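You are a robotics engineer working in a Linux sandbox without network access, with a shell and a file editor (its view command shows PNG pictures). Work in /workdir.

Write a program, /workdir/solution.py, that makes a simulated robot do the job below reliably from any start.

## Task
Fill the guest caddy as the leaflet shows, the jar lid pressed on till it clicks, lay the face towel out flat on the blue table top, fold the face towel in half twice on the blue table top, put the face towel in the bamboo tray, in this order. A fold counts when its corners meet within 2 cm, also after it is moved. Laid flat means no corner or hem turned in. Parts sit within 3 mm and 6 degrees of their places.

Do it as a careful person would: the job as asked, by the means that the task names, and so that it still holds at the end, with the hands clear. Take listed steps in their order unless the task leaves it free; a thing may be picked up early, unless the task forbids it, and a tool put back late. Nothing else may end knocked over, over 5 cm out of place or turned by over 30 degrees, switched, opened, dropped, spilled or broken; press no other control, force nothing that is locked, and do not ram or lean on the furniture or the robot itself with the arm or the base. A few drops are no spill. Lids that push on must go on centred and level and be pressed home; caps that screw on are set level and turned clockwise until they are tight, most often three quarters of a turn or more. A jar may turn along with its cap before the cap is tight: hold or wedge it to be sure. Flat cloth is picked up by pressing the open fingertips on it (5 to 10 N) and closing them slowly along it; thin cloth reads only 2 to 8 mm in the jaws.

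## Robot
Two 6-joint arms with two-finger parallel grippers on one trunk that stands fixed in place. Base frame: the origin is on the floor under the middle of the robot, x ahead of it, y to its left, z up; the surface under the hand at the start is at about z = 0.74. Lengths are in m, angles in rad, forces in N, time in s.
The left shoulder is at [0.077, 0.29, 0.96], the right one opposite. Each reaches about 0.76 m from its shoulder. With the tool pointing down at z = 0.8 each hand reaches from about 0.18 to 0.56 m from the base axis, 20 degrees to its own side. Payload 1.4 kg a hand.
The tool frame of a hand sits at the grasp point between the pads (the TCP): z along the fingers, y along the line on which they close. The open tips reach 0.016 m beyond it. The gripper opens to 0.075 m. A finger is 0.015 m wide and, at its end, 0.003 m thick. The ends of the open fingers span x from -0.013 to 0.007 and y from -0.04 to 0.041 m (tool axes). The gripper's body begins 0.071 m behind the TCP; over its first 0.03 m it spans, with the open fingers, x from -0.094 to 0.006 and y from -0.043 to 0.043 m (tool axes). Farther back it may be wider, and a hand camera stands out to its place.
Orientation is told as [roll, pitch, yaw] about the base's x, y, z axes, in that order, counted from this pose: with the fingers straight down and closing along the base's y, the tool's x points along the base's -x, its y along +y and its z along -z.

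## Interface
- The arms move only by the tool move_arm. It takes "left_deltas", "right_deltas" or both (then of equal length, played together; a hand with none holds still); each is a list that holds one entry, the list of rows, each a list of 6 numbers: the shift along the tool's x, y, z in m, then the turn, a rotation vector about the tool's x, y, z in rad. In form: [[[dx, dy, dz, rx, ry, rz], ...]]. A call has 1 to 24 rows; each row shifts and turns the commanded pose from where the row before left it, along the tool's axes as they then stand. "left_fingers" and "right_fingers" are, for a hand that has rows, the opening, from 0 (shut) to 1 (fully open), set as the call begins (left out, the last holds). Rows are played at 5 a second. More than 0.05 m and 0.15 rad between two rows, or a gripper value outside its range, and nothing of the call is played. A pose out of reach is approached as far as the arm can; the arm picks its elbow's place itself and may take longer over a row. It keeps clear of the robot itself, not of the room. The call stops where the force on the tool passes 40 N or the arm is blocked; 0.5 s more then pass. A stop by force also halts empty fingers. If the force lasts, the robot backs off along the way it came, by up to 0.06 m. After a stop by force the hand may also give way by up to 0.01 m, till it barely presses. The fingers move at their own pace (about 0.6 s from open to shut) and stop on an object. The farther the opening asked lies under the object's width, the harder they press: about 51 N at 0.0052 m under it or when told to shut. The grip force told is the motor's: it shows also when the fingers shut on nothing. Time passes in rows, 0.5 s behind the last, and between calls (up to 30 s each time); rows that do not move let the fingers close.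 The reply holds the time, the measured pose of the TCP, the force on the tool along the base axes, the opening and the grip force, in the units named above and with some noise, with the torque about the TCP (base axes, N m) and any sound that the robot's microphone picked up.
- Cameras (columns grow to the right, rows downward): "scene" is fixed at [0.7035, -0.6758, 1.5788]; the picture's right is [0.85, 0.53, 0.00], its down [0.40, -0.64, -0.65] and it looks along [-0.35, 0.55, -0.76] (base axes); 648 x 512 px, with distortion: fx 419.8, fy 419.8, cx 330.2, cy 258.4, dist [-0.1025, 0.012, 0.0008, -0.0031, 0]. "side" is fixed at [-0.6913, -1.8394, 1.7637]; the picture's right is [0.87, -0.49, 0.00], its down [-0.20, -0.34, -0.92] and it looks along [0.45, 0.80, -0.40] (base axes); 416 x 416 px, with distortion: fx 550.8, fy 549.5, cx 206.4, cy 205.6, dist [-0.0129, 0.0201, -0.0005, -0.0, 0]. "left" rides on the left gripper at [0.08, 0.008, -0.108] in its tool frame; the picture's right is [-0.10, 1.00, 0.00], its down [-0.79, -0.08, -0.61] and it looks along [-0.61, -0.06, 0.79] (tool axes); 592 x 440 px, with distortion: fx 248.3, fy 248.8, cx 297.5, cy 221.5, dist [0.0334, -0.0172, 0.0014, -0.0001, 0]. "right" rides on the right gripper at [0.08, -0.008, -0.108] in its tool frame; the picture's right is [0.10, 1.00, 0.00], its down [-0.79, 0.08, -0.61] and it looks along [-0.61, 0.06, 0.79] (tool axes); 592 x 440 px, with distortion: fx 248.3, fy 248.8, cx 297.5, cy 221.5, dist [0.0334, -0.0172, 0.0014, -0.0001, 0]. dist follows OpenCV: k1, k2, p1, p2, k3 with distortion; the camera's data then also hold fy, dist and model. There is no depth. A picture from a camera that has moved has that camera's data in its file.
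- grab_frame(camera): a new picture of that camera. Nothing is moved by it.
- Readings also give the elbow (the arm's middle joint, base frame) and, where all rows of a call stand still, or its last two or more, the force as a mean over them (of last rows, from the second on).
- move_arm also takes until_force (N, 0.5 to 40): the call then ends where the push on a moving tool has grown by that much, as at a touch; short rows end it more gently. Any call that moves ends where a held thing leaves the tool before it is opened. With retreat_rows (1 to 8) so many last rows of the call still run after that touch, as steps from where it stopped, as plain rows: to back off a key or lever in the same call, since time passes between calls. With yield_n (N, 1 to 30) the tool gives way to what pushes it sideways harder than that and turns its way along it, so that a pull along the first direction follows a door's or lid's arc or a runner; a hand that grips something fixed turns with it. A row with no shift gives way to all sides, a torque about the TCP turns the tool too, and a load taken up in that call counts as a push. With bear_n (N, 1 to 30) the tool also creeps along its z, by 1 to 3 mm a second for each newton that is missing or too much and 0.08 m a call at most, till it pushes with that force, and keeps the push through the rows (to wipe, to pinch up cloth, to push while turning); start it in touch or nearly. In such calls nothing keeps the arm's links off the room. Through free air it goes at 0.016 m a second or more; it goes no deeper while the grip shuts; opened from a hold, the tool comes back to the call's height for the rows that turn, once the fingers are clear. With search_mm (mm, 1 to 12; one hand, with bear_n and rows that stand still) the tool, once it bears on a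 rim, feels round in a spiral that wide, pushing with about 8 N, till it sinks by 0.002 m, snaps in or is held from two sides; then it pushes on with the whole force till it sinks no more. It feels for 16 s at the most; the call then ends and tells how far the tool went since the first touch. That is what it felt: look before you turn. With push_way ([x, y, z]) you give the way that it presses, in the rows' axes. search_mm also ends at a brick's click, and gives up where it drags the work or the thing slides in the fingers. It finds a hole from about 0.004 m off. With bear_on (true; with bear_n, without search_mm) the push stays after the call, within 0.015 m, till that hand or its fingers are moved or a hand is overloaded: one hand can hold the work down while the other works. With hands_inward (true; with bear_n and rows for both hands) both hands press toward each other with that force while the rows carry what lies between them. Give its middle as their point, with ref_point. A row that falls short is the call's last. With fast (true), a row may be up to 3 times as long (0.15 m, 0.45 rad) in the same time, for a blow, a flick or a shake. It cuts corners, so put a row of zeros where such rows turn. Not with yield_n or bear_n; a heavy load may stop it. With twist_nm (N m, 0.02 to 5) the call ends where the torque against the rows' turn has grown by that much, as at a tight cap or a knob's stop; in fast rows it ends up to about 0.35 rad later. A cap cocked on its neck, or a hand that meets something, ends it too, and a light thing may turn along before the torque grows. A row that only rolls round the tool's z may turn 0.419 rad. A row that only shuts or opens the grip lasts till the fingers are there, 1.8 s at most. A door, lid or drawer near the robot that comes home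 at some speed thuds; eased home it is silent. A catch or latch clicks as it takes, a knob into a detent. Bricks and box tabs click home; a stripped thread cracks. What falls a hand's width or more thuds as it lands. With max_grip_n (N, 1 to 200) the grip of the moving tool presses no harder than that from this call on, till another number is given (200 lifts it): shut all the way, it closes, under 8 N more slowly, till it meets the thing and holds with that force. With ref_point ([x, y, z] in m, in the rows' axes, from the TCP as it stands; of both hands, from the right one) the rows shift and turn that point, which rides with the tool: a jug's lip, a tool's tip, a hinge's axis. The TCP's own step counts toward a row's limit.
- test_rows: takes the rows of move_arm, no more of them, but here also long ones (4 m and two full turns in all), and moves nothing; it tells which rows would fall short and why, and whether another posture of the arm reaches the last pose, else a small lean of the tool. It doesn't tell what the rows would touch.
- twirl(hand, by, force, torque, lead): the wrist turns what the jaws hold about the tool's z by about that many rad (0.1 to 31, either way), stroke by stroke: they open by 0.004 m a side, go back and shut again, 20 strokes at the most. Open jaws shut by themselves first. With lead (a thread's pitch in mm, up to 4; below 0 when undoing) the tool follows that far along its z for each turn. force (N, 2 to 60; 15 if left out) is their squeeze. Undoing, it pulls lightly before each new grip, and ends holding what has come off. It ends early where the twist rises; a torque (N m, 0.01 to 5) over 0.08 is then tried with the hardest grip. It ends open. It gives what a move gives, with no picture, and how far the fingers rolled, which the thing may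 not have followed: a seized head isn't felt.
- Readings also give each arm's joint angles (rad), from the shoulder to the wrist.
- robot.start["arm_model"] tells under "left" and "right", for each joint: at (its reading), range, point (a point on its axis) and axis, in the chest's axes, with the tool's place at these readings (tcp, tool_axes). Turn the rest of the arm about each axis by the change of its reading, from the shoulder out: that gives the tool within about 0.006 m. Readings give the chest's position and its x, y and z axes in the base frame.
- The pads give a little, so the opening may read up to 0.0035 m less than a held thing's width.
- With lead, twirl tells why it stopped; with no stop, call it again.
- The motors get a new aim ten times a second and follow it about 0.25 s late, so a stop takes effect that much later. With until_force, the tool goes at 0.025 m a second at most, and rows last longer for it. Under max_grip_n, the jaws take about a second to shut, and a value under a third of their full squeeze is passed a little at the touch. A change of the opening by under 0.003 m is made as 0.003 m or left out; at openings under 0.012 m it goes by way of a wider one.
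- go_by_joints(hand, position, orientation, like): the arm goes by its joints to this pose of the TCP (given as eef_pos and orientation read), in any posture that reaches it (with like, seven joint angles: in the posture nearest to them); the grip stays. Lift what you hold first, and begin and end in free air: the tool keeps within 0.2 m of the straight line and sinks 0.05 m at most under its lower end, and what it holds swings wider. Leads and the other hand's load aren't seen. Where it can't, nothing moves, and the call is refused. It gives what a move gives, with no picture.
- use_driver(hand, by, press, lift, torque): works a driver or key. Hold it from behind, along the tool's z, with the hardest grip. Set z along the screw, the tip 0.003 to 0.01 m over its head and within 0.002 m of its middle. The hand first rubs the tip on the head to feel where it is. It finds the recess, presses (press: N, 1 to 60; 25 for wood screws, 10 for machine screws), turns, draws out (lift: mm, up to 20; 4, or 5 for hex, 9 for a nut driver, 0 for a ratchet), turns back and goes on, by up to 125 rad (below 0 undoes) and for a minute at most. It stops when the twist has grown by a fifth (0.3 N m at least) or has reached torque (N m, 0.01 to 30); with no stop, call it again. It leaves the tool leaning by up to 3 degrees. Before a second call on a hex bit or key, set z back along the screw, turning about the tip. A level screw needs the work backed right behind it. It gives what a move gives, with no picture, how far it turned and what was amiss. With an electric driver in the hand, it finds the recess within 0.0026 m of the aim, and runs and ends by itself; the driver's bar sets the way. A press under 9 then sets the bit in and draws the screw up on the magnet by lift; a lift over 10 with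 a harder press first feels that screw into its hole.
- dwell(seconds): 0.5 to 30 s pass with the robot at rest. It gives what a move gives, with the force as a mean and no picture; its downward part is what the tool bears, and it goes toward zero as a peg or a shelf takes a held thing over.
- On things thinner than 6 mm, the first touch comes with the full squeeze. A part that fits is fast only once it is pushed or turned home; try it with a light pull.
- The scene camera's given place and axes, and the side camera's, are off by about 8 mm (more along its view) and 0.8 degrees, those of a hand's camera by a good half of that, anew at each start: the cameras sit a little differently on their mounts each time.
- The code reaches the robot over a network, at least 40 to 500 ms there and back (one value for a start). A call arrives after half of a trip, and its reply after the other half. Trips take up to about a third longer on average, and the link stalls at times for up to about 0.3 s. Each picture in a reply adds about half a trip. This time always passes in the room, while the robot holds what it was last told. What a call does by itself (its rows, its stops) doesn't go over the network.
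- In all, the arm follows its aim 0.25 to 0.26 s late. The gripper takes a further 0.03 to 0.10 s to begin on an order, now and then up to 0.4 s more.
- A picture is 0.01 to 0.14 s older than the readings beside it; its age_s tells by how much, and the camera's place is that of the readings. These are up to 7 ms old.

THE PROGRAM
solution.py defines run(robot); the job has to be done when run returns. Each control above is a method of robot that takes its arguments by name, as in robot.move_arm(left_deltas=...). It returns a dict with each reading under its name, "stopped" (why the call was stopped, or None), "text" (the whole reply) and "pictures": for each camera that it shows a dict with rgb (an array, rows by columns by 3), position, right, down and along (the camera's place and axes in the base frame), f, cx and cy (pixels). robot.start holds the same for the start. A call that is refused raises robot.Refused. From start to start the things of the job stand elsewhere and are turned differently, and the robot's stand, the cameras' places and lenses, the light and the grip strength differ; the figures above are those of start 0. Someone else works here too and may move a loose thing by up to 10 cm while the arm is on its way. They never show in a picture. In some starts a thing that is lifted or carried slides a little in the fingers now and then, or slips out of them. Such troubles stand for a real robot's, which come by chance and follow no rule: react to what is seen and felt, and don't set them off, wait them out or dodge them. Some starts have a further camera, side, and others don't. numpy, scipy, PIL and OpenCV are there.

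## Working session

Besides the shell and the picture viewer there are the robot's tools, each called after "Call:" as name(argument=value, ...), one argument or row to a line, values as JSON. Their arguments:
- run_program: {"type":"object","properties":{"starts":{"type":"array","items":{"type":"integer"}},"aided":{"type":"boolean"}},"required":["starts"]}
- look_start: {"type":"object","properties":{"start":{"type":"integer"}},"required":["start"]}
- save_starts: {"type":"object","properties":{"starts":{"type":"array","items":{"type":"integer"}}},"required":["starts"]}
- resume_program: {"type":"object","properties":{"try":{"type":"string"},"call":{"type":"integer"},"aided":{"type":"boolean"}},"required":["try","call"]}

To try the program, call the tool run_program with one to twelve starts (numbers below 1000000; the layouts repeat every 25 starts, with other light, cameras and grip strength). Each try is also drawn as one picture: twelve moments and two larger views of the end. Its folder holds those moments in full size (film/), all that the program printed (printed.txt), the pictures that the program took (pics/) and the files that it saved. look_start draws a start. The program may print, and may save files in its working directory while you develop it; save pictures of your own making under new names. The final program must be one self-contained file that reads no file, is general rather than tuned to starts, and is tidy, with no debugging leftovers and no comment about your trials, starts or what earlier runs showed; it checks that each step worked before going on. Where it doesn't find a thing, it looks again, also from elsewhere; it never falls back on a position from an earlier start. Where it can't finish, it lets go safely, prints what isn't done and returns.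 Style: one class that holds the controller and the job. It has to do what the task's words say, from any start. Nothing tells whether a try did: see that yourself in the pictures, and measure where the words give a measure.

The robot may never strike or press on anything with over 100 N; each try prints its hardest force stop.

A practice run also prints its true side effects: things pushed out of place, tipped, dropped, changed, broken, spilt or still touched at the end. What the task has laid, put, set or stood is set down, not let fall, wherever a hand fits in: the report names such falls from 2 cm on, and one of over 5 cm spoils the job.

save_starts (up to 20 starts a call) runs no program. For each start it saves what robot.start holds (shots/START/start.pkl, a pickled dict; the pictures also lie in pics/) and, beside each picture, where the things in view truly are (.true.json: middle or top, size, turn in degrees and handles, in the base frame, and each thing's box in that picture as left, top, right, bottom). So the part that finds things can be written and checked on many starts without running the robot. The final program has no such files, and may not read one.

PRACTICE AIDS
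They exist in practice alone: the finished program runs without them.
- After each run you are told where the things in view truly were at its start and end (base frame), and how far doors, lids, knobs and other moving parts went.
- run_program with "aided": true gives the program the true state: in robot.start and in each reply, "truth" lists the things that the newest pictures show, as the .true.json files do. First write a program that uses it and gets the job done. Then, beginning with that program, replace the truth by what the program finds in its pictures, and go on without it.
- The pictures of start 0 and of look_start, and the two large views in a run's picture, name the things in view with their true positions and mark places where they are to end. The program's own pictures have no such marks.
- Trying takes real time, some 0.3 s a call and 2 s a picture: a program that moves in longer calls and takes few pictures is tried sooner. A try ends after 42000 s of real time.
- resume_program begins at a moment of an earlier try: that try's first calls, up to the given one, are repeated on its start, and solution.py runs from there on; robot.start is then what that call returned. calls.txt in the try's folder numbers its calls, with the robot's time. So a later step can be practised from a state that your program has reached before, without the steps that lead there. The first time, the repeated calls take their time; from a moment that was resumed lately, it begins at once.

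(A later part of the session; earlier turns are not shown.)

```bash
cd /workdir/dev; cat t_flip.py | head -40; cat spy.py | head -90; cat harness.py
```

```text
from t_plan import *
def ta(yaw,pitch,roll): return yawed(yaw) @ rot([roll, 0.0, 0.0]) @ rot([0.0, -pitch, 0.0]) @ DOWN
def full_job(s):
    J,T=true_job(s)
    for n in SEATS: J.things[n]=J.seat(n)
    if 'tray' not in J.things: J.things['tray']=Record(p=J.things['caddy'].p+[-.075,-.66,0],axes=np.eye(3))
    return J
def ok(J,xy,z,yaw,pitch,roll,o=.04,hand='right',but=()):
    pose=tip_at(xy,z,ta(yaw,pitch,roll))
    if hand_points(*pose,o)[:len(HAND_BODY),2].min()<.748: return 'T'
    if not J.reaches(hand,pose,raised(pose,.04),opening=o): return 'r'
    if gaps(hand_points(*pose,o),J.solids(*but)).min()<.005: return 's'
    return '.'
if __name__=='__main__':
  for s in [1,2,3,5,7,12,14,18,19,21,22]:
    J=full_job(s); sq=J.towel_place(); a=heading(sq[3]-sq[0]); ax=yawed(a)[:2,:2]
    print(s,'front %.3f'%J.table_front,'near',sq[0],sq[1],'yaw %.1f'%a)
    for turn in (0,.3):
      R=yawed(a+turn)[:2,:2]; mid=(sq[0]+sq[1])/2+ax[:,0]*(.075+.147*np.sin(turn)); out=[]
      for off in (.02,):
        L,Rr=mid+R@[off,.147],mid+R@[off,-.147]
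        for p in (0,.15,.3,.45,.6):
            out.append('%.2f %s%s%s%s'%(p,ok(J,L,.745,a+turn,p,-.25),ok(J,L,.745,a+turn,p,-.45),ok(J,mid+R@[off,0],.84,a+turn,p,.2),ok(J,Rr,.755,a+turn,p,.8)))
      t=J.things['tray'].p
      print('   turn',turn,' | '.join(out),' tray',[ok(J,t[:2]+[.02,-.065],.765,0,p,.6,.02,but=['tray']) for p in (0,.2,.4)])

TRUE_NAME = dict(dish='soap dish', soap='guest soap', jar='balm jar', lid='jar lid', bottle='lotion bottle', mug='tooth mug', caddy='guest caddy', tray='bamboo tray')
def mm(v): return np.round(np.asarray(v) * 1000, 1).tolist()
def true_of(J, name):
    t = next((t for t in J.robot.truth or [] if t['name'] == TRUE_NAME[name] and 'centre' in t), None)
    return t and (np.array([*t['centre'][:2], t['foot_top_z'][0]]), np.radians(t['yaw'] + 90), t['tilt'])
def versus(J, name):
    t, th = true_of(J, name), J.things.get(name)
    if not t or not th: return f'{name} none'
    per = SHAPES[name].period
    return f"{name} {mm(th.p - t[0])}" + (' %.1fdeg' % np.degrees(wrap(heading(th.axes[:, 0]) - t[1], min(per, np.pi))) if per else '')
def in_seat(J, name):
    t, c = true_of(J, name), true_of(J, 'caddy')
    if not t or not c: return 'no truth'
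    return f"T {mm((t[0] - c[0]) @ yawed(c[1]) - [0, SEATS[name][0], SEATS[name][1]])} yaw {np.degrees(wrap(t[1] - c[1], np.pi)):.0f} tilt {t[2]}"
def spy(name, say):
    if not hasattr(GuestCaddyJob, name): return
    f = getattr(GuestCaddyJob, name)
    def g(self, *a, **k):
        try: r = f(self, *a, **k)
        except Trouble as e:
            if not getattr(e, 'told', 0): log('TROUBLE in', name, e); e.told = 1
            raise
        try: s = say(self, r, *a, **k)
        except Exception as e: s = 'spy error %r' % e
        if s is not None: log(name, s)
        return r
    setattr(GuestCaddyJob, name, g)
def short(r): return r and {k: np.round(v, 3).tolist() for k, v in vars(r).items() if isinstance(v, (float, int, np.floating))}
FIT = [None]
_fc = fit_closely
def fit_closely(*a, **k):
    FIT[:] = _fc(*a, **k), FIT[0]; return FIT[0]
SETTLE = [0, 0]
_settle = GuestCaddyJob.settle
def settle(J, h, pose, *a, **k):
    SETTLE[:] = _T[1], mm(J.pose(h)[0] - pose[0]); return _settle(J, h, pose, *a, **k)
GuestCaddyJob.settle = settle
def fitted(): return f'share {FIT[0].share:.2f} n {FIT[0].count}'
spy('find', lambda J, r, names, *a, **k: [versus(J, n) for n in J.things] + [J.table_front])
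spy('see_part', lambda J, r, views, n, *a: f'{n} ' + ('%.2f z%.3f' % (J.things[n].score, J.things[n].p[2]) + ' LYING' * int(lies(J.things[n])) if r else 'NOT FOUND'))
spy('fit_part', lambda J, r, v, n, *a: f'{versus(J, n)} {fitted()} {v.landmarks}')
spy('plan_hold', lambda J, r, n, *a, **k: f'{n} {r and (HOLDS[n].grips + HOLDS[n].righting).index(r.grip)} {short(r)}' if inspect.stack()[2].function == 'approach' else None)
spy('see_held', lambda J, r, v, n: f'{n} ' + ' '.join(f"{'*' * int(norm(v.tcp + v.tool @ J.held[n].p - f.p) < 1e-6)}{f.share:.2f}/{f.count} {np.round(np.r_[f.twist[:3] @ v.tool, f.twist[3:] @ v.tool][[1, 3, 5]] * 1000).astype(int).tolist()}" for f in FIT[1::-1]) + f' {v.landmarks} E {mm((v.tcp + v.tool @ J.held[n].p - J.seat(n).p) @ J.seat(n).axes)} {in_seat(J, n)}')
spy('settle', lambda J, r, h, pose, *a, **k: f'tries {_T[1] - SETTLE[0]} err {mm(J.pose(h)[0] - pose[0])} from {SETTLE[1]} ' + ''.join(in_seat(J, n) for n in J.held) if len(J.seated) < 6 and 'dish' in J.things else None)
spy('grip', lambda J, r, o, *a, **k: [(J.reading[h + '_opening'], J.reading[h + '_finger_force']) for h in o] if len(J.seated) < 6 else None)
spy('go', lambda J, r, h, *p, **k: f"press {k['press']} err {mm(J.pose(h)[0] - p[-1][0])} F {J.force(h)} " + ''.join(in_seat(J, n) for n in J.held) if k.get('press') else None)
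spy('goes_home', lambda J, r, n, *a: f'{n} {r}')
spy('set_down', lambda J, r, n, *a: f'{versus(J, n)}')
spy('leans', lambda J, r, v, n: f'{n} {r} {mm(FIT[0].twist)}')
spy('make_room', lambda J, r, n, *a: f'{n} {r}')
spy('move', lambda J, r, paths, *a, **k: ('carry ' + str([np.round(p * 1000).astype(int).tolist() for p, _ in paths['left']])) if J.held and inspect.stack()[2].function == 'travel' and len(paths['left']) > 1 else None)
for _n in ('travel', 'pick', 'approach', 'stand_up', 'insert', 'free_hand'): spy(_n, lambda J, r, *a, **k: None)
spy('check_seated', lambda J, r, n: f'DONE {n} {in_seat(J, n)} est {mm((J.things[n].p - J.seat(n).p) @ J.seat(n).axes)} {versus(J, "caddy")}')
_free = GuestCaddyJob.free_hand
def free_hand(J):
    if J.held or getattr(J, 'last_free', None) == len(J.seated):
        J.robot.grab_frame(camera='scene'); log('SCENE', [(t['name'].split()[-1], mm(t['centre']), t['tilt']) for t in J.robot.truth or [] if t['name'] in TRUE_NAME.values() and 'centre' in t])
    J.last_free = len(J.seated)
    return _free(J)
GuestCaddyJob.free_hand = free_hand
STATES = {}
_look = GuestCaddyJob.look
def look(self, hand):
    STATES[_T[1] + 1] = pickle.dumps({k: v for k, v in vars(self).items() if k not in ('robot', 'arms') and k != 'reading'} | {'reading': {k: v for k, v in self.reading.items() if k not in ('pictures', 'text')}})
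    pickle.dump(STATES, open('states.pkl', 'wb'))
    return _look(self, hand)
GuestCaddyJob.look = look


# ============================================================================ DEV HARNESS
import pickle, time, traceback, inspect
np.set_printoptions(precision=3, suppress=True, linewidth=200)
_LOG = open('log.txt', 'w')
_T = [0.0, 0]; EXTRA = {}
def log(*a):
    print('[%d %.0f]' % (_T[1], _T[0]), *a, file=_LOG, flush=True)
class Tap:
    def __init__(s, robot):
        s.r = robot; s.start = robot.start; s.Refused = robot.Refused; s.calls = []; s.truth = robot.start.get('truth')
    def __getattr__(s, name):
        f = getattr(s.r, name)
        def call(**kw):
            t0 = time.process_time()
            r = f(**kw)
            _T[1] += 1; _T[0] = r.get('time_s', _T[0])
            if r.get('truth'): s.truth = r['truth']
            rr = dict(r)
            if r.get('pictures'):
                rr['pictures'] = {c: {**p, 'rgb': cv2.imencode('.png', np.ascontiguousarray(p['rgb']))[1]} for c, p in r['pictures'].items()}
            s.calls.append((name, kw, rr))
            if r.get('stopped'): log('STOP', r['stopped'])
            for line in r['text'].split('\n'):
                if 'heard' in line or 'first touch' in line or 'out of reach' in line: log('TEXT', line[:300])
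            return r
        return call
    def thing(s, name):
        return next((t for t in s.truth or [] if t['name'] == name), None)
def tapped(main):
    def run(robot):
        tap = Tap(robot)
        try:
            main(tap)
        except Exception:
            log(traceback.format_exc()); print(traceback.format_exc()[-90:])
        pickle.dump(dict(start=robot.start, calls=tap.calls, **EXTRA), open('log.pkl', 'wb'))
    return run
```

```bash
cd /workdir/dev; cat > /tmp/e.py <<'E'
from ed import edit
edit('src/35_cloth.py',("4: 0.0065}","4: 0.0073}"))
edit('src/70_towel.py',
("-0.007 * inward, 0.0) + opening / 2 * upper","-0.011 * inward, 0.0) + opening / 2 * upper"),
("    def fold_once(self, flat, square, opening","    def fold_again(",'''    def side_spot(self, hand, ends, away):
        """Where a hand draws up a ridge across the middle of the side between two corners."""
        inward = -SIDE[hand] * turned_left(away)
        xy = (ends[0].xy + ends[1].xy) / 2 + 0.025 * inward + (0.005 - 0.002 * SIDE[hand]) * away
        for twist in (0.0, 0.15, 0.3, 0.45):
            spot = self.spot(hand, ends, at(xy, CLOTH), heading(inward) + SIDE[hand] * twist,
                             pitches=(0.3, 0.45, 0.6, 0.7))
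            if spot:
                return spot
        raise Trouble("no way to take the towel's side")

    def fold_once(self, flat, square, opening=0.04):
        """Both hands lift the towel by the middles of its sides and lay it down doubled, its
        crease towards the robot.  Gives the corners where it is to be expected."""
        corners, away = corners_of(flat), unit(flat[2:].sum(0) - flat[:2].sum(0))
        spots = {"left": self.side_spot("left", corners[::3], away),
                 "right": self.side_spot("right", corners[1:3], away)}
        self.pinch(spots, square_corner, 1, opening)
        if any(self.reading[hand + "_opening"] > 0.0065 for hand in HANDS):
            raise Trouble("the towel is pleated between the fingers")
        span = norm(self.tip("left") - self.tip("right"))
        crease, ahead = self.crease_place(square)
        left = turned_left(ahead)

        def along(*stations):
            return {hand: [at(crease + SIDE[hand] * span / 2 * left + far * ahead, TABLE + height)
                           for far, height in stations] for hand in HANDS}

        def leaning(roll):
            return {hand: np.array([heading(ahead) - SIDE[hand] * np.pi / 2, spot.attitude[1],
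                                    SIDE[hand] * roll]) for hand, spot in spots.items()}

        lines = swung([self.tip(hand) for hand in HANDS],
                      [line[0] for line in along((0.18, 0.0)).values()], (0.0, 0.0, 0.3, 0.65, 1.0))
        self.carry({hand: [*map(at, line, TABLE + np.array([0.06, 0.15, 0.165, 0.165, 0.165]))]
                    for hand, line in zip(HANDS, lines)}, leaning(0.2), 0.015, rest=6)
        self.carry(along((0.17, 0.138), (0.118, 0.1)), leaning(0.55), 0.012)
        self.carry(along((0.058, 0.045), (0.03, 0.024), (0.005, 0.016)), leaning(0.7), 0.012)
        self.let_slip({hand: -0.025 * ahead + SIDE[hand] * 0.012 * left for hand in HANDS})
        return crease + TOWEL / 2 * np.array([left, -left, ahead - left, ahead + left])

'''),
("inside=0.009,","inside=0.007,"),
("@ ahead - 0.004) * ahead","@ ahead + 0.001) * ahead"),
("    def do_towel(self):",None,'''    def shake_open(self, cloth, square):
        """Lifts a towel whose folding went wrong by the corner at which its layers are free."""
        way = np.array([-1.0 if self.in_tray(cloth) else 1.0, -1.0])
        points = cloth.points[::40][np.argsort(-cloth.points[::40] @ way)]
        corners = sorted(cloth_corners(cloth), key=lambda corner: -corner.xy @ way)
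        self.tug(corners + [Record(xy=xy, inward=unit(cloth.middle - xy)) for xy in points], square, 0.36)

    def do_towel(self):
        """Looks after each step whether the towel lies as it should.  A step that has left it as it
        was is tried again; where it has come to lie otherwise, all begins anew."""
        steps = (self.fold_once, self.fold_again, self.put_in_tray)
        square = self.towel_place()
        points, done, tries, spoilt = square + [0.04, 0.0], 0, 0, 0
        for _ in range(40):
            try:
                cloth = self.see_towel(points, CLOTH + (0.0, 0.003, 0.008, 0.012)[done])
                slack = 0.003 * spoilt * bool(done) + 0.008 * (done == 3)
                points, corners = cloth.points[::20], neat_corners(cloth, min(done, 2), slack)
                if corners is not None and self.in_tray(cloth) == (done == 3) and tries < 3:
                    if done == 3:
                        return
                    tries, self.hems_tried = tries + 1, []
                    points = steps[done](corners, square)
                    done, tries = done + 1, 0
                    continue
                folded = done > 0
                points = square = self.towel_place()
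                done, tries, spoilt = 0, 0, spoilt + folded
                (self.shake_open if folded else self.spread_out)(cloth, square)
            except Trouble as trouble:
                print("Towel:", trouble)
                self.put_cloth_down(square)
        raise Trouble("the towel is not folded and in the tray")
'''))
edit('src/60_find.py',
('''        flat = thing.p[2] < TABLE + SHAPES[name].size[0] and tilt_of(thing.axes) > 1.5
''','''        flat = thing.p[2] < TABLE + SHAPES[name].size[0] + 0.006 and tilt_of(thing.axes) > 1.47
        if flat:
            thing = posed(name, (*(thing.p + length / 2 * thing.axes[:, 2])[:2], yaw_of(thing.axes)),
                          TABLE, np.pi / 2)
'''))
E
python /tmp/e.py; cat t_fall.py | head -30; time python t_dry.py 0 1 2 3 4 5 6 7 8 9 10 11 12 2>&1 | cut -c1-170
```

```text
from lib import *
def desc(t): return 'mid %s tilt %.0f dir %.0f'%(np.round((t.p+t.axes[:,2]*.027)*1000),np.degrees(tilt_of(t.axes)),np.degrees(heading(t.axes[:,2])))
ims=[]
for r,surv,near in (('051_start3',[[110,112,114,116,118]],[120,135]),('051_start13',[range(68,77),range(77,85),range(85,93)],[94])):
    D=run_log(r); S=states(r)
    for ks in surv:
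        ks=[k for k in ks if k in S]; views=[]
        for k in ks:
            J=job_at(D,S,k); views.append(J.look('left'))
        J.things.pop('jar',None); J.had_mishap=True
        t0=time.time(); ok=J.see_part(views,'jar'); print(r,ks,ok,ok and (desc(J.things['jar']),round(J.things['jar'].score,2)),'%.0fs'%(time.time()-t0))
        if ok: th=J.things['jar']
    for k in near:
        J=job_at(D,S,k); v=J.look('left'); J.things['jar']=th; ok=J.see_part([v],'jar',th.p); print(' near',k,ok,desc(J.things['jar']),round(J.things['jar'].score,2)); print('  fit',J.fit_part(v,'jar'),desc(J.things['jar']))
        print('  true',[(t['centre'],t['tilt'],t['yaw']) for t in J.robot.r['truth'] if t['name']=='balm jar'])
        ims.append(overlay(J,v,1,(0,300)))
        for lying in (False,True):
            t0=time.time(); J.pick=lambda n,pl:print('   PLAN',lying,desc(pl),{k:np.round(x,3) for k,x in vars(J.plan_hold(n,pl)).items() if k!='grip'}); J.set_down=lambda *a:None
            print('  ',J.set_aside('jar',.001,lying),'%.0fs'%(time.time()-t0))
cv2.imwrite('/workdir/view/a.png',np.vstack(ims))
0 front 0.205 near [0.24 0.04] [ 0.24 -0.25]
    fold_once l p0.3 r p0.3 r7:0.1 [0.70 -0.60] r9:0.1 gap 0.065 rows 85 cpu 2.0
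    fold_agai r p0.3 [0.75] gap 0.241 rows 67 cpu 1.4
    put_in_tr r p0.0 [0.45] TROUBLE missed a layer of the towel gap 0.492 rows 40 cpu 0.7
1 front 0.255 near [0.29 0.  ] [ 0.29 -0.29]
    fold_once l p0.3 r p0.3 l2:0.1 r7:0.2 [0.70 -0.50] gap 0.048 rows 81 cpu 1.7
    fold_agai r p0.15 [0.75] gap 0.294 rows 66 cpu 1.1
    put_in_tr r p0.0 [0.45] TROUBLE missed a layer of the towel gap 0.496 rows 40 cpu 0.7
2 front 0.255 near [0.29 0.1 ] [ 0.29 -0.2 ]
    fold_once l p0.3 r p0.3 [0.70 -0.70] gap 0.033 rows 83 cpu 1.6
    fold_agai r p0.45 [0.75] gap 0.192 rows 69 cpu 1.2
    put_in_tr r p0.0 [0.45] TROUBLE missed a layer of the towel gap 0.479 rows 41 cpu 0.7
3 front 0.155 near [0.3  0.09] [ 0.27 -0.2 ]
    fold_once l p0.3 r p0.3 r3:0.1 [0.70 -0.70] l8:0.1 gap 0.062 rows 88 cpu 1.8
    fold_agai r p0.45 [0.85] gap 0.154 rows 70 cpu 1.3
    put_in_tr r p0.0 r0:0.1 [0.45] TROUBLE missed a layer of the towel gap 0.462 rows 42 cpu 0.8
4 front 0.205 near [0.24 0.12] [ 0.24 -0.17]
    fold_once l p0.3 r p0.3 r3:0.1 [0.70 -0.70] l8:0.1 gap 0.070 rows 89 cpu 2.0
    fold_agai r p0.45 [0.75] gap 0.154 rows 70 cpu 1.3
    put_in_tr r p0.0 r0:0.1 [0.45] TROUBLE missed a layer of the towel gap 0.462 rows 42 cpu 0.8
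5 front 0.305 near [0.34 0.1 ] [ 0.34 -0.2 ]
    fold_once l p0.3 r p0.3 [0.70 -0.70] gap 0.087 rows 83 cpu 1.7
    fold_agai r p0.45 [0.75] gap 0.200 rows 69 cpu 1.3
    put_in_tr r p0.0 r0:0.1 [0.45] TROUBLE missed a layer of the towel gap 0.481 rows 41 cpu 0.7
6 front 0.205 near [0.23 0.15] [ 0.23 -0.15]
    fold_once l p0.3 r p0.3 r3:0.1 [0.70 -0.70] l8:0.1 gap 0.087 rows 89 cpu 2.0
    fold_agai r p0.45 [0.75] gap 0.154 rows 70 cpu 1.4
    put_in_tr r p0.0 r0:0.1 [0.45] TROUBLE missed a layer of the towel gap 0.462 rows 42 cpu 0.8
7 front 0.205 near [ 0.24 -0.05] [ 0.24 -0.35]
    fold_once l p0.3 r p0.3 l2:0.2 r7:0.1 [0.70 -0.60] r9:0.3 gap 0.088 rows 88 cpu 3.4
    fold_agai r p0.0 [0.75] gap 0.319 rows 65 cpu 1.3
    put_in_tr r p0.0 [0.45] TROUBLE missed a layer of the towel gap 0.498 rows 41 cpu 0.8
8 front 0.205 near [0.24 0.  ] [ 0.24 -0.29]
    fold_once l p0.3 r p0.3 l2:0.1 r7:0.2 [0.70 -0.50] gap 0.057 rows 84 cpu 1.9
    fold_agai r p0.15 [0.75] gap 0.294 rows 66 cpu 1.2
    put_in_tr r p0.0 [0.45] TROUBLE missed a layer of the towel gap 0.497 rows 39 cpu 0.7
9 front 0.205 near [0.24 0.1 ] [ 0.24 -0.2 ]
    fold_once l p0.3 r p0.3 [0.70 -0.70] gap 0.088 rows 87 cpu 2.0
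    fold_agai r p0.45 [0.75] gap 0.192 rows 69 cpu 1.4
    put_in_tr r p0.0 [0.45] TROUBLE missed a layer of the towel gap 0.480 rows 40 cpu 0.8
10 front 0.205 near [0.28 0.09] [ 0.28 -0.2 ]
    fold_once l pNone r p0.3 TROUBLE no way to take the towel's sides gap 1.000 rows 0 cpu 0.1
11 front 0.255 near [0.29 0.05] [ 0.29 -0.24]
    fold_once l p0.3 r p0.3 r7:0.1 [0.70 -0.60] r9:0.1 gap 0.040 rows 82 cpu 1.9
    fold_agai r p0.3 [0.75] gap 0.241 rows 67 cpu 1.3
    put_in_tr r p0.0 [0.45] TROUBLE missed a layer of the towel gap 0.492 rows 39 cpu 0.8
12 front 0.205 near [0.24 0.15] [ 0.24 -0.15]
    fold_once l p0.3 r p0.3 r3:0.1 [0.70 -0.70] l8:0.1 gap 0.069 rows 88 cpu 2.0
    fold_agai r p0.45 [0.75] gap 0.154 rows 70 cpu 1.4
    put_in_tr r p0.0 r0:0.1 [0.45] TROUBLE missed a layer of the towel gap 0.462 rows 42 cpu 0.8Traceback (most recent call last):
  File "/tmp/e.py", line 1, in <module>
    from ed import edit
ModuleNotFoundError: No module named 'ed'

real	1m26.561s
user	1m19.014s
sys	0m7.439s
```

```bash
cd /workdir/dev; cp /tmp/e.py e1.py; python e1.py; sed -i "s/J.play=play; /J.play=play; J.holds_cloth=lambda *a:True; /" t_dry.py; time python t_dry.py 7 8 10 13 14 15 16 17 18 19 20 21 22 23 24 2>&1 | cut -c1-150 | grep -v put_in
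```

```text
7 front 0.205 near [ 0.24 -0.05] [ 0.24 -0.35]
    fold_once l p0.3 r p0.3 l2:0.2 r7:0.1 [0.70 -0.60] r9:0.3 gap 0.088 rows 88 cpu 3.6
    fold_agai r p0.0 [0.75] gap 0.316 rows 65 cpu 1.3
8 front 0.205 near [0.24 0.  ] [ 0.24 -0.29]
    fold_once l p0.3 r p0.3 l2:0.1 r7:0.2 [0.70 -0.50] gap 0.057 rows 84 cpu 1.7
    fold_agai r p0.15 [0.75] gap 0.290 rows 66 cpu 1.3
10 front 0.205 near [0.28 0.09] [ 0.28 -0.2 ]
    fold_once l pNone l p0.3 r p0.3 [0.70 -0.70] gap 0.060 rows 84 cpu 1.9
    fold_agai r p0.45 [0.75] gap 0.188 rows 69 cpu 1.5
13 front 0.255 near [0.29 0.05] [ 0.29 -0.24]
    fold_once l p0.3 r p0.3 r7:0.1 [0.70 -0.60] r9:0.1 gap 0.066 rows 82 cpu 1.9
    fold_agai r p0.3 [0.75] gap 0.237 rows 67 cpu 1.3
14 front 0.255 near [ 0.29 -0.05] [ 0.29 -0.34]
    fold_once l p0.3 r p0.3 l2:0.2 r7:0.1 [0.70 -0.60] r9:0.3 gap 0.088 rows 83 cpu 2.3
    fold_agai r p0.0 [0.75] gap 0.316 rows 65 cpu 1.3
15 front 0.155 near [0.28 0.12] [ 0.28 -0.17]
    fold_once l pNone l pNone l pNone l p0.3 r p0.3 r3:0.1 [0.70 -0.70] l8:0.1 gap 0.073 rows 85 cpu 1.9
    fold_agai r p0.45 [0.85] gap 0.150 rows 70 cpu 1.3
16 front 0.155 near [0.22 0.15] [ 0.22 -0.15]
    fold_once l p0.3 r p0.3 r3:0.1 [0.70 -0.70] l8:0.1 gap 0.083 rows 89 cpu 2.2
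    fold_agai r p0.45 [0.85] gap 0.150 rows 70 cpu 1.6
17 front 0.155 near [0.28 0.05] [ 0.28 -0.24]
    fold_once l pNone l pNone l pNone l p0.6 r p0.3 r7:0.1 [0.70 -0.60] l8:0.1 r9:0.1 gap 0.084 rows 82 cpu 1.8
    fold_agai r p0.3 [0.75] gap 0.237 rows 67 cpu 1.3
18 front 0.155 near [ 0.28 -0.02] [ 0.28 -0.31]
    fold_once l pNone l pNone l pNone l p0.3 r p0.3 l2:0.1 r7:0.2 [0.70 -0.50] gap 0.073 rows 81 cpu 1.8
    fold_agai r p0.15 [0.75] gap 0.290 rows 66 cpu 1.2
19 front 0.305 near [ 0.34 -0.05] [ 0.34 -0.34]
    fold_once l p0.6 r p0.3 l2:0.1 [0.70 -0.70] r9:0.1 gap 0.089 rows 79 cpu 1.9
    fold_agai r p0.15 [0.75] gap 0.326 rows 66 cpu 1.4
20 front 0.155 near [0.2 0.1] [ 0.2 -0.2]
    fold_once l p0.3 r p0.3 [0.70 -0.70] gap 0.043 rows 89 cpu 2.1
    fold_agai r p0.45 [0.75] gap 0.188 rows 69 cpu 1.5
21 front 0.255 near [0.29 0.15] [ 0.29 -0.15]
    fold_once l p0.3 r p0.3 r3:0.1 [0.70 -0.70] l8:0.1 gap 0.070 rows 85 cpu 1.9
    fold_agai r p0.45 [0.75] gap 0.150 rows 70 cpu 1.5
22 front 0.305 near [0.34 0.  ] [ 0.34 -0.29]
    fold_once l p0.3 r p0.3 l2:0.2 r7:0.1 [0.70 -0.60] r9:0.1 gap 0.088 rows 82 cpu 2.2
    fold_agai r p0.15 [0.75] gap 0.302 rows 66 cpu 1.1
23 front 0.155 near [ 0.27 -0.03] [ 0.27 -0.33]
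    fold_once l pNone l pNone l p0.3 r p0.3 l2:0.1 r7:0.2 [0.70 -0.50] gap 0.037 rows 82 cpu 1.8
    fold_agai r p0.15 [0.75] gap 0.290 rows 66 cpu 1.2
24 front 0.255 near [0.29 0.  ] [ 0.29 -0.29]
    fold_once l p0.3 r p0.3 l2:0.1 r7:0.2 [0.70 -0.50] gap 0.088 rows 82 cpu 2.0
    fold_agai r p0.15 [0.75] gap 0.290 rows 66 cpu 1.3
real	2m1.336s
user	1m48.293s
sys	0m12.502s
```

```bash
cd /workdir/dev; cat ../src/37_body.py | sed -n 1,123p; python t_side.py
```

```text
# ---------------------------------------------------------------------------- keeping clear

TIP = np.array([0.001, 0.0, 0.016])   # middle of the fingers' ends, in the tool frame
PAD = np.array([-0.002, 0.0, 0.016])  # where the pads take a part, at their ends


def block(x, y, z, step=0.018):
    """Points all over a box, given by its ranges."""
    lines = [np.linspace(low, high, int((high - low) / step) + 2) for low, high in (x, y, z)]
    return np.array(list(product(*lines)))


HAND_BODY = np.vstack([
    block((-0.094, 0.007), (-0.046, 0.046), (-0.1, -0.06)),
    block((-0.076, -0.012), (-0.032, 0.032), (-0.22, -0.1), 0.03),
    block((-0.022, 0.022), (-0.03, 0.03), (-0.025, 0.0), 0.015) @ rot([0.0, 0.66, 0.0])
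    + [0.08, 0.0, -0.108],
    block((0.0, 0.055), (-0.012, 0.012), (-0.145, -0.115))])
# Cuts through a finger: z, how far its front stands out along -x, and its thickness.
FINGER_CUTS = [(0.016, 0.006, 0.003), (0.008, 0.014, 0.0045), (-0.004, 0.026, 0.007),
               (-0.014, 0.037, 0.011), (-0.024, 0.048, 0.015), (-0.035, 0.062, 0.025),
               (-0.045, 0.075, 0.035), (-0.06, 0.094, 0.035)]
FINGER = np.vstack([block((-front, 0.008), (0.0, thick), (z, z), 0.01)
                    for z, front, thick in FINGER_CUTS])


def hand_points(p, axes, opening):
    finger = FINGER + [0.0, opening / 2, 0.0]
    return np.vstack([HAND_BODY, finger, finger * [1, -1, 1]]) @ axes.T + p


def hand_mask(view, opening):
    """Where the view's own hand hides the room."""
    canvas, level = np.zeros_like(view.dark), FINGER[:, 2]
    pieces = [FINGER[(level <= low[0]) & (level >= high[0])] + [0.0, opening / 2, 0.0]
              for low, high in zip(FINGER_CUTS, FINGER_CUTS[1:])]
    draw_bodies(canvas, view, pieces + [piece * [1, -1, 1] for piece in pieces]
                + [block((-0.094, 0.007), (-0.075, 0.075), (-0.1, -0.06), 0.2)],
                view.tcp, view.tool)
    thick = cv2.morphologyEx(view.dark, cv2.MORPH_OPEN, np.ones((25, 25), np.uint8))
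    thick[:len(thick) // 2] = 0
    return (cv2.dilate(canvas, np.ones((13, 13), np.uint8)) & view.dark
            | cv2.erode(canvas, np.ones((9, 9), np.uint8)) | thick)


def solid(p, axes, size, corner=0.0):
    """A box with rounded upright edges; p is the middle of its foot, size as for a shape."""
    return Record(middle=p + axes[:, 2] * size[2] / 2, axes=axes, corner=corner,
                  half=np.array([size[0] - corner, size[1] - corner, size[2] / 2]))


def solid_of(name, thing):
    size = SHAPES[name].size
    return solid(thing.p, thing.axes, size, 0.0 if SHAPES[name].period else size[0])


def gaps(points, solids):
    """The least distance from the points to each of the solids; below zero inside it."""
    least = []
    for box in solids:
        out = np.abs((points - box.middle) @ box.axes) - box.half
        aside = norm(np.maximum(out[:, :2], 0)) + np.minimum(out[:, :2].max(1), 0) - box.corner
        out = np.column_stack([aside, out[:, 2]])
        least.append((norm(np.maximum(out, 0)) + np.minimum(out.max(1), 0)).min())
    return np.array(least or [np.inf])


def body_gap(arm, q, opening):
    """The gap between a hand and the robot's stand, its trunk and its own upper arm."""
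    p, axes, joints, _ = forward(arm, q)
    upper = resampled(np.vstack([joints[0] - 0.05 * UP, joints[:3]]), 0.02, closed=False)[0]
    return min(cdist(HAND_BODY @ axes.T + p, upper).min() - 0.055,
               gaps(hand_points(p, axes, opening), [STAND, TRUNK]).min())


def arms_gap(arms, angles, opening):
    """The gap between the two arms at these joint angles."""
    balls = []
    for hand in HANDS:
        p, axes, joints, _ = forward(arms[hand], angles[hand])
        links, points = resampled(joints[1:], 0.025, closed=False)[0], hand_points(p, axes, opening)
        balls.append((np.vstack([links, points]),
                      np.repeat([0.057, 0.01], [len(links), len(points)])))
    (left, left_radii), (right, right_radii) = balls
    return (cdist(left, right) - left_radii[:, None] - right_radii).min()


STAND = solid(np.array([0.0, 0.0, 0.77]), np.eye(3), (0.166, 0.465, 0.102))
TOP = solid(np.array([0.5, 0.0, TABLE - 0.1]), np.eye(3), (0.5, 1.0, 0.1))
TRUNK = solid(np.array([0.0, 0.0, 0.81]), np.eye(3), (0.065, 0.065, 0.8))


def leaflet_solid(ends, table):
    """The leaflet, which leans back from a lower edge of which this much was seen.  It may go on
    from either end, to its full width or as far as the map does not show bare table."""
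    length, way = norm(ends[1] - ends[0]), unit(ends[1] - ends[0])
    more = np.arange(0.0, max(0.42 - length, 0.0) + 0.005, 0.005)[:, None]
    for i, outward in enumerate((-way, way)):
        x, y = ((ends[i] + more * outward - 0.02 * turned_left(way) - PLAN[0, 0]) / 0.001).T
        bare = map_coordinates(cv2.blur(table, (15, 15)), [x, y], order=0) > 0.6
        ends[i] += more[np.argmax(bare) if bare.any() else -1] * outward
    axes = yawed(heading(way) - np.pi / 2) @ rot([0.0, 0.63, 0.0])
    return solid(at(ends.mean(0), TABLE) + 0.03 * axes[:, 0], axes,
                 (0.03, norm(ends[1] - ends[0]) / 2 + 0.005, 0.33))


def tip_at(tip, axes):
    """The pose that puts the fingers' ends at a place."""
    return tip - axes @ TIP, axes


def raised(pose, height):
    return pose[0] + height * UP, pose[1]


def pose_of(spot):
    return tip_at(spot.tip, tool_axes(*spot.attitude))


def plan_cost(plan):
    return sum(option.cost for option in plan.values())
052_start107 square [[277.0, -47.0], [277.0, -342.0], [572.0, -342.0], [572.0, -47.0]] flat [[292.0, -48.0], [258.0, -327.0], [550.0, -366.0], [581.0, -70.0]] 0.20455536840189656
   left [ 0.43 -0.08  0.74] -0.15: 50- 0.00: 28- 0.15:  6- 0.30: -9R 0.45:-15R 0.60:-15R 0.70:-14R
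   right [ 0.41 -0.32  0.74] -0.15: 83R 0.00: 82R 0.15: 77R 0.30: 59R 0.45: 40R 0.60: 19R 0.70:  4R
052_start108 square [[280.0, 2.0], [280.0, -293.0], [575.0, -293.0], [575.0, 2.0]] flat [[290.0, 0.0], [295.0, -288.0], [580.0, -291.0], [583.0, 6.0]] 0.20296328601044394
   left [ 0.44 -0.02  0.74] -0.15: 40- 0.00: 20- 0.15:  2R 0.30: -2R 0.45: -2R 0.60:  1R 0.70: -7R
   right [ 0.44 -0.27  0.74] -0.15: 95R 0.00: 93R 0.15: 77R 0.30: 59R 0.45: 40R 0.60: 19R 0.70:  4R
```

```bash
cd /workdir/dev; cat > e1.py <<'E'
from ed import edit
edit('src/70_towel.py',
("""        shoulders = np.array([self.arms[hand].points[0, :2] for hand in HANDS + HANDS[::-1]])
""","""        camera = block((-0.025, 0.045), (0.21, 0.26), (0.075, 0.075))   # as the left side is taken
        shoulders = np.array([self.arms[hand].points[0, :2] for hand in HANDS + HANDS[::-1]])
"""),
("(0.0, -0.1, 0.1, -0.2)):","(0.0, -0.1, 0.1, -0.2, 0.2)):"),
("""                best = max(best, (value, corners)""","""                value -= 0.5 * max(0.01 - gaps(camera @ yawed(yaw).T + [x, y, CLOTH], solids).min(), 0)
                best = max(best, (value, corners)"""))
E
python e1.py; cat > t_side.py <<'E'
from lib import *
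seen=set()
for d in sorted(glob.glob('/workdir/runs/05[012]_start*'),reverse=True):
    r=d.split('/')[-1]; n=int(r.split('start')[1])%25
    if n in seen or not os.path.exists(d+'/states.pkl'): continue
    seen.add(n)
    S=states(r); st=pickle.load(open('/workdir/shots/0/start.pkl','rb')) if 0 else None
    D=pickle.load(open(d+'/log.pkl','rb')); J=job_at(D,S,max(S)); J.held={}
    for p in SEATS: J.things[p]=J.seat(p)
    t0=time.time(); sq=J.towel_place(); t0=time.time()-t0; row=[]
    for dx,dy,a in ((0,0,0),(.012,0,0),(.012,.01,-.1),(.025,0,0),(.012,0,.1)):
        flat=(sq-sq.mean(0))@yawed(a)[:2,:2].T+sq.mean(0)+[dx,dy]; c=corners_of(flat); away=unit(flat[2:].sum(0)-flat[:2].sum(0))
        try: s=J.side_spot('left',c[::3],away); row.append('%.2f/%.2f'%(wrap(s.attitude[0]-heading(away)+np.pi/2),s.attitude[1]))
        except Trouble: row.append('NONE')
    print(n,'front %.2f'%J.table_front,'caddy',J.things['caddy'].p[:2],'near',sq[0],'yaw %.1f'%heading(sq[3]-sq[0]),' '.join(row),'%.1fs'%t0)
    del D
E
python t_side.py | sort -n
```

```text
0 front 0.20 caddy [0.48 0.24] near [0.23 0.05] yaw 0.0 0.00/0.30 0.00/0.30 0.00/0.30 0.00/0.30 0.00/0.30 2.3s
1 front 0.26 caddy [0.53 0.19] near [0.29 0.  ] yaw 0.0 0.00/0.30 0.00/0.30 0.00/0.30 0.00/0.30 0.00/0.30 0.9s
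2 front 0.25 caddy [0.53 0.29] near [0.29 0.1 ] yaw 0.0 0.00/0.30 0.00/0.30 0.00/0.30 0.00/0.30 0.00/0.30 0.7s
3 front 0.16 caddy [0.43 0.34] near [0.32 0.12] yaw -0.2 0.00/0.30 0.00/0.30 NONE NONE 0.00/0.30 7.4s
4 front 0.20 caddy [0.48 0.34] near [0.24 0.11] yaw 0.0 0.00/0.30 0.00/0.30 0.00/0.30 0.00/0.30 0.00/0.30 3.1s
5 front 0.30 caddy [0.58 0.29] near [0.34 0.1 ] yaw 0.0 0.00/0.30 0.00/0.30 0.00/0.30 0.00/0.30 0.00/0.30 0.5s
6 front 0.20 caddy [0.48 0.34] near [0.23 0.13] yaw 0.0 0.00/0.30 0.00/0.30 0.00/0.30 0.00/0.30 0.00/0.30 5.2s
7 front 0.20 caddy [0.48 0.14] near [ 0.26 -0.05] yaw 0.0 0.00/0.30 0.00/0.30 0.15/0.30 0.15/0.30 -0.00/0.30 1.3s
8 front 0.20 caddy [0.48 0.19] near [ 0.27 -0.03] yaw 0.0 0.00/0.30 0.00/0.30 0.30/0.30 0.15/0.30 0.00/0.30 1.4s
9 front 0.21 caddy [0.48 0.29] near [0.27 0.06] yaw 0.0 0.00/0.30 0.15/0.30 0.30/0.30 0.15/0.30 0.00/0.30 1.2s
10 front 0.21 caddy [0.48 0.29] near [0.27 0.06] yaw 0.0 0.00/0.30 0.15/0.30 0.30/0.30 0.15/0.30 0.00/0.30 1.2s
11 front 0.25 caddy [0.53 0.24] near [0.29 0.05] yaw 0.0 0.00/0.30 0.00/0.30 0.00/0.30 0.00/0.30 0.00/0.30 0.6s
12 front 0.20 caddy [0.48 0.34] near [0.27 0.11] yaw 0.0 0.00/0.30 0.00/0.30 0.30/0.30 0.15/0.30 0.00/0.30 1.1s
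13 front 0.25 caddy [0.53 0.24] near [0.28 0.05] yaw 0.0 0.00/0.30 0.00/0.30 0.00/0.30 0.00/0.30 0.00/0.30 2.1s
14 front 0.25 caddy [0.53 0.14] near [ 0.29 -0.05] yaw 0.0 0.00/0.30 0.00/0.30 0.00/0.30 0.00/0.45 0.00/0.30 1.1s
16 front 0.16 caddy [0.43 0.34] near [0.22 0.11] yaw 0.0 0.00/0.30 0.15/0.30 0.30/0.30 0.15/0.30 0.00/0.30 2.5s
17 front 0.16 caddy [0.43 0.24] near [0.28 0.01] yaw 0.0 0.45/0.30 0.45/0.30 NONE NONE 0.30/0.30 1.5s
18 front 0.15 caddy [0.43 0.19] near [ 0.28 -0.04] yaw 0.0 0.45/0.30 0.45/0.30 NONE NONE 0.30/0.30 1.7s
19 front 0.30 caddy [0.58 0.14] near [ 0.32 -0.05] yaw 0.0 0.00/0.45 0.00/0.45 0.00/0.60 0.00/0.60 0.00/0.45 6.9s
20 front 0.16 caddy [0.43 0.29] near [0.28 0.06] yaw 0.0 0.45/0.30 0.45/0.30 NONE 0.45/0.30 0.30/0.30 1.3s
21 front 0.26 caddy [0.53 0.34] near [0.29 0.13] yaw 0.0 0.00/0.30 0.00/0.30 0.00/0.30 0.00/0.30 0.00/0.30 1.0s
22 front 0.30 caddy [0.58 0.19] near [0.34 0.  ] yaw 0.0 0.00/0.30 0.00/0.30 0.00/0.45 0.00/0.45 0.00/0.30 1.2s
23 front 0.15 caddy [0.43 0.19] near [ 0.26 -0.04] yaw 0.0 0.30/0.30 0.45/0.30 NONE 0.45/0.30 0.15/0.30 1.6s
24 front 0.30 caddy [0.58 0.19] near [0.33 0.  ] yaw 0.0 0.00/0.45 0.00/0.45 0.15/0.45 0.00/0.60 0.00/0.45 1.0s
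```

```bash
cd /workdir/dev; cat > e1.py <<'E'
from ed import edit
edit('src/70_towel.py',
("(0.0, -0.1, 0.1, -0.2, 0.2)):","(0.0, -0.1, 0.1, -0.2)):"),
("""        xy = (ends[0].xy + ends[1].xy) / 2 + 0.025 * inward""","""        raise Trouble("no way to take the towel's side")""",
"""        middle = (ends[0].xy + ends[1].xy) / 2 + (0.005 - 0.002 * SIDE[hand]) * away
        for inset, twist in SIDE_HOLDS:
            spot = self.spot(hand, ends, at(middle + inset * inward, CLOTH), heading(inward) + twist,
                             pitches=(0.3, 0.45, 0.6, 0.7))
            if spot:
                return spot
"""))
edit('src/35_cloth.py',
("# After no, one and two folds","""# How far inside the middle of a side a hand may take it, and how far turned; the best first.
SIDE_HOLDS = sorted(product((0.025, 0.035, 0.045), np.linspace(-0.6, 0.6, 9)),
                    key=lambda hold: hold[0] + 0.05 * abs(hold[1]))
# After no, one and two folds"""))
E
python e1.py; sed -i "s|row.append('%.2f/%.2f'%(wrap(s.attitude\[0\]-heading(away)+np.pi/2),s.attitude\[1\]))|row.append('%.0f/%.2f/%.2f'%(1000*((flat[0]-s.tip[:2])@turned_left(away)),wrap(s.attitude[0]-heading(away)+np.pi/2),s.attitude[1]))|" t_side.py; python t_side.py | sort -n | cut -c1-150 | grep -v "25/0.00/0.30 25/0.00/0.30 25/0.00/0.30 25/0.00/0.30"
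```

```text
3 front 0.16 caddy [0.43 0.34] near [0.32 0.12] yaw -0.2 25/0.00/0.30 25/0.00/0.30 35/-0.15/0.30 35/0.00/0.30 25/0.00/0.30 5.5s
7 front 0.20 caddy [0.48 0.14] near [ 0.26 -0.05] yaw 0.0 25/0.00/0.30 25/0.00/0.30 25/0.15/0.30 25/0.15/0.30 25/-0.00/0.30 1.5s
8 front 0.20 caddy [0.48 0.19] near [ 0.27 -0.03] yaw 0.0 25/0.00/0.30 25/0.00/0.30 25/0.30/0.30 25/0.15/0.30 25/0.00/0.30 1.5s
9 front 0.21 caddy [0.48 0.29] near [0.27 0.06] yaw 0.0 25/0.00/0.30 25/0.15/0.30 25/0.30/0.30 25/0.15/0.30 25/0.00/0.30 1.3s
10 front 0.21 caddy [0.48 0.29] near [0.27 0.06] yaw 0.0 25/0.00/0.30 25/0.15/0.30 25/0.30/0.30 25/0.15/0.30 25/0.00/0.30 1.3s
12 front 0.20 caddy [0.48 0.34] near [0.27 0.11] yaw 0.0 25/0.00/0.30 25/0.00/0.30 25/0.30/0.30 25/0.15/0.30 25/0.00/0.30 1.2s
14 front 0.25 caddy [0.53 0.14] near [ 0.29 -0.05] yaw 0.0 25/0.00/0.30 25/0.00/0.30 25/0.00/0.30 25/0.00/0.45 25/0.00/0.30 1.1s
16 front 0.16 caddy [0.43 0.34] near [0.22 0.11] yaw 0.0 25/0.00/0.30 25/0.15/0.30 25/0.30/0.30 25/0.15/0.30 25/0.00/0.30 2.1s
17 front 0.16 caddy [0.43 0.24] near [0.28 0.01] yaw 0.0 35/0.00/0.30 35/0.00/0.30 25/-0.15/0.30 25/-0.15/0.30 35/0.00/0.30 1.4s
18 front 0.15 caddy [0.43 0.19] near [ 0.28 -0.04] yaw 0.0 35/0.00/0.30 35/0.00/0.30 25/-0.15/0.45 25/-0.15/0.45 35/0.00/0.30 1.6s
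19 front 0.30 caddy [0.58 0.14] near [ 0.32 -0.05] yaw 0.0 25/0.00/0.45 25/0.00/0.45 25/0.00/0.60 25/0.00/0.60 25/0.00/0.45 4.9s
20 front 0.16 caddy [0.43 0.29] near [0.28 0.06] yaw 0.0 35/0.00/0.30 35/0.00/0.30 25/-0.15/0.30 25/-0.15/0.30 35/0.00/0.30 1.6s
22 front 0.30 caddy [0.58 0.19] near [0.34 0.  ] yaw 0.0 25/0.00/0.30 25/0.00/0.30 25/0.00/0.45 25/0.00/0.45 25/0.00/0.30 1.2s
23 front 0.15 caddy [0.43 0.19] near [ 0.26 -0.04] yaw 0.0 35/0.00/0.30 35/0.00/0.30 25/-0.30/0.30 35/0.00/0.30 25/0.15/0.30 1.4s
24 front 0.30 caddy [0.58 0.19] near [0.33 0.  ] yaw 0.0 25/0.00/0.45 25/0.00/0.45 25/0.15/0.45 25/0.00/0.60 25/0.00/0.45 0.9s
```

```bash
cd /workdir/dev; cat > t_a.py <<'E'
from lib import *
r='052_start117'; D=run_log(r); S=states(r); ims=[]
for k in sorted(S):
    if not 22<=k<=104: continue
    J=job_at(D,S,k)
    if 'dish' not in J.things or J.held or J.robot.r['pictures'].get('left') is None: continue
    v=J.look('left'); th=J.things['dish']
    if norm(v.tcp[:2]-th.p[:2])>.06: continue
    looks,hidden=J.appearance(v,'dish',th.p[2]); out=[]
    for lk,tilt,h in ((looks,.004,.0007),(looks,.2,.004),('dish',.2,.004),('dish',.2,.008)):
        f=fit_closely(v,lk,th.p,th.axes,np.diag([tilt,tilt,.1,.004,.004,h])**2,hidden)
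        out.append('%.2f/%d %s t%.0f'%(f.share,f.count,np.round(1000*(f.p+.013*f.axes[:,2])).astype(int),np.degrees(tilt_of(f.axes))))
    t=next(t for t in J.robot.r['truth'] if t['name']=='soap dish')
    print(k,'z%.3f'%th.p[2],'tcp z%.3f'%v.tcp[2],' | '.join(out),' true',t['centre'],t['tilt'])
    ims.append(overlay(J,v,1,(60,300))[:,100:500])
cv2.imwrite('/workdir/view/a.png',np.hstack(ims[:3]))
E
python t_a.py
```

```text
36 z0.748 tcp z0.818 0.42/44 [431 206 762] t0 | 0.83/89 [428 204 771] t12 | 0.63/92 [431 205 769] t4 | 0.62/90 [431 205 769] t4  true [0.429, 0.203, 0.768] 18
38 z0.748 tcp z0.782 0.39/41 [429 205 764] t0 | 0.90/96 [429 203 769] t17 | 0.68/98 [432 203 768] t17 | 0.68/99 [432 203 768] t17  true [0.429, 0.203, 0.768] 18
42 z0.762 tcp z0.838 0.58/83 [430 206 773] t0 | 0.86/120 [430 204 769] t18 | 0.86/120 [430 204 769] t18 | 0.86/120 [430 204 769] t18  true [0.429, 0.203, 0.768] 18
44 z0.748 tcp z0.820 0.47/50 [431 207 762] t0 | 0.97/71 [429 205 769] t17 | 0.67/97 [432 206 769] t2 | 0.67/97 [432 206 769] t2  true [0.429, 0.203, 0.768] 18
46 z0.748 tcp z0.783 0.39/41 [429 207 761] t0 | 0.85/90 [429 204 769] t17 | 0.62/90 [431 204 767] t11 | 0.68/98 [432 204 767] t17  true [0.429, 0.203, 0.768] 18
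50 z0.762 tcp z0.833 0.46/66 [429 206 774] t0 | 0.80/114 [430 204 770] t14 | 0.80/114 [430 204 770] t14 | 0.81/116 [430 204 770] t14  true [0.429, 0.203, 0.768] 18
52 z0.748 tcp z0.820 0.34/36 [430 205 762] t0 | 0.93/98 [428 204 770] t15 | 0.67/97 [432 204 768] t15 | 0.70/102 [430 204 769] t14  true [0.429, 0.203, 0.768] 18
62 z0.748 tcp z0.822 0.45/47 [429 206 762] t0 | 0.96/70 [429 204 768] t18 | 0.70/101 [431 205 769] t2 | 0.70/101 [431 205 769] t3  true [0.429, 0.203, 0.768] 18
65 z0.748 tcp z0.779 0.46/48 [430 205 762] t0 | 0.83/88 [429 203 768] t17 | 0.67/97 [432 203 767] t17 | 0.65/94 [432 203 767] t17  true [0.429, 0.203, 0.768] 18
81 z0.748 tcp z0.820 0.43/46 [430 208 762] t0 | 1.00/73 [429 206 768] t17 | 0.74/107 [431 206 768] t14 | 0.75/109 [431 206 768] t14  true [0.429, 0.205, 0.768] 17
83 z0.748 tcp z0.783 0.37/39 [429 207 763] t0 | 0.92/97 [429 205 768] t17 | 0.67/97 [429 205 768] t15 | 0.74/107 [429 205 768] t17  true [0.429, 0.205, 0.768] 17
87 z0.762 tcp z0.835 0.46/67 [426 208 774] t0 | 0.73/103 [428 207 769] t5 | 0.73/103 [428 207 769] t5 | 0.72/102 [428 206 769] t7  true [0.429, 0.205, 0.768] 17
89 z0.748 tcp z0.821 0.44/47 [430 208 762] t0 | 0.97/71 [429 205 767] t17 | 0.67/97 [432 206 767] t5 | 0.67/97 [432 206 767] t5  true [0.429, 0.205, 0.768] 17
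91 z0.748 tcp z0.782 0.44/46 [429 207 762] t0 | 0.92/97 [429 205 768] t17 | 0.71/103 [430 205 767] t15 | 0.72/105 [429 205 768] t16  true [0.429, 0.205, 0.768] 17
```

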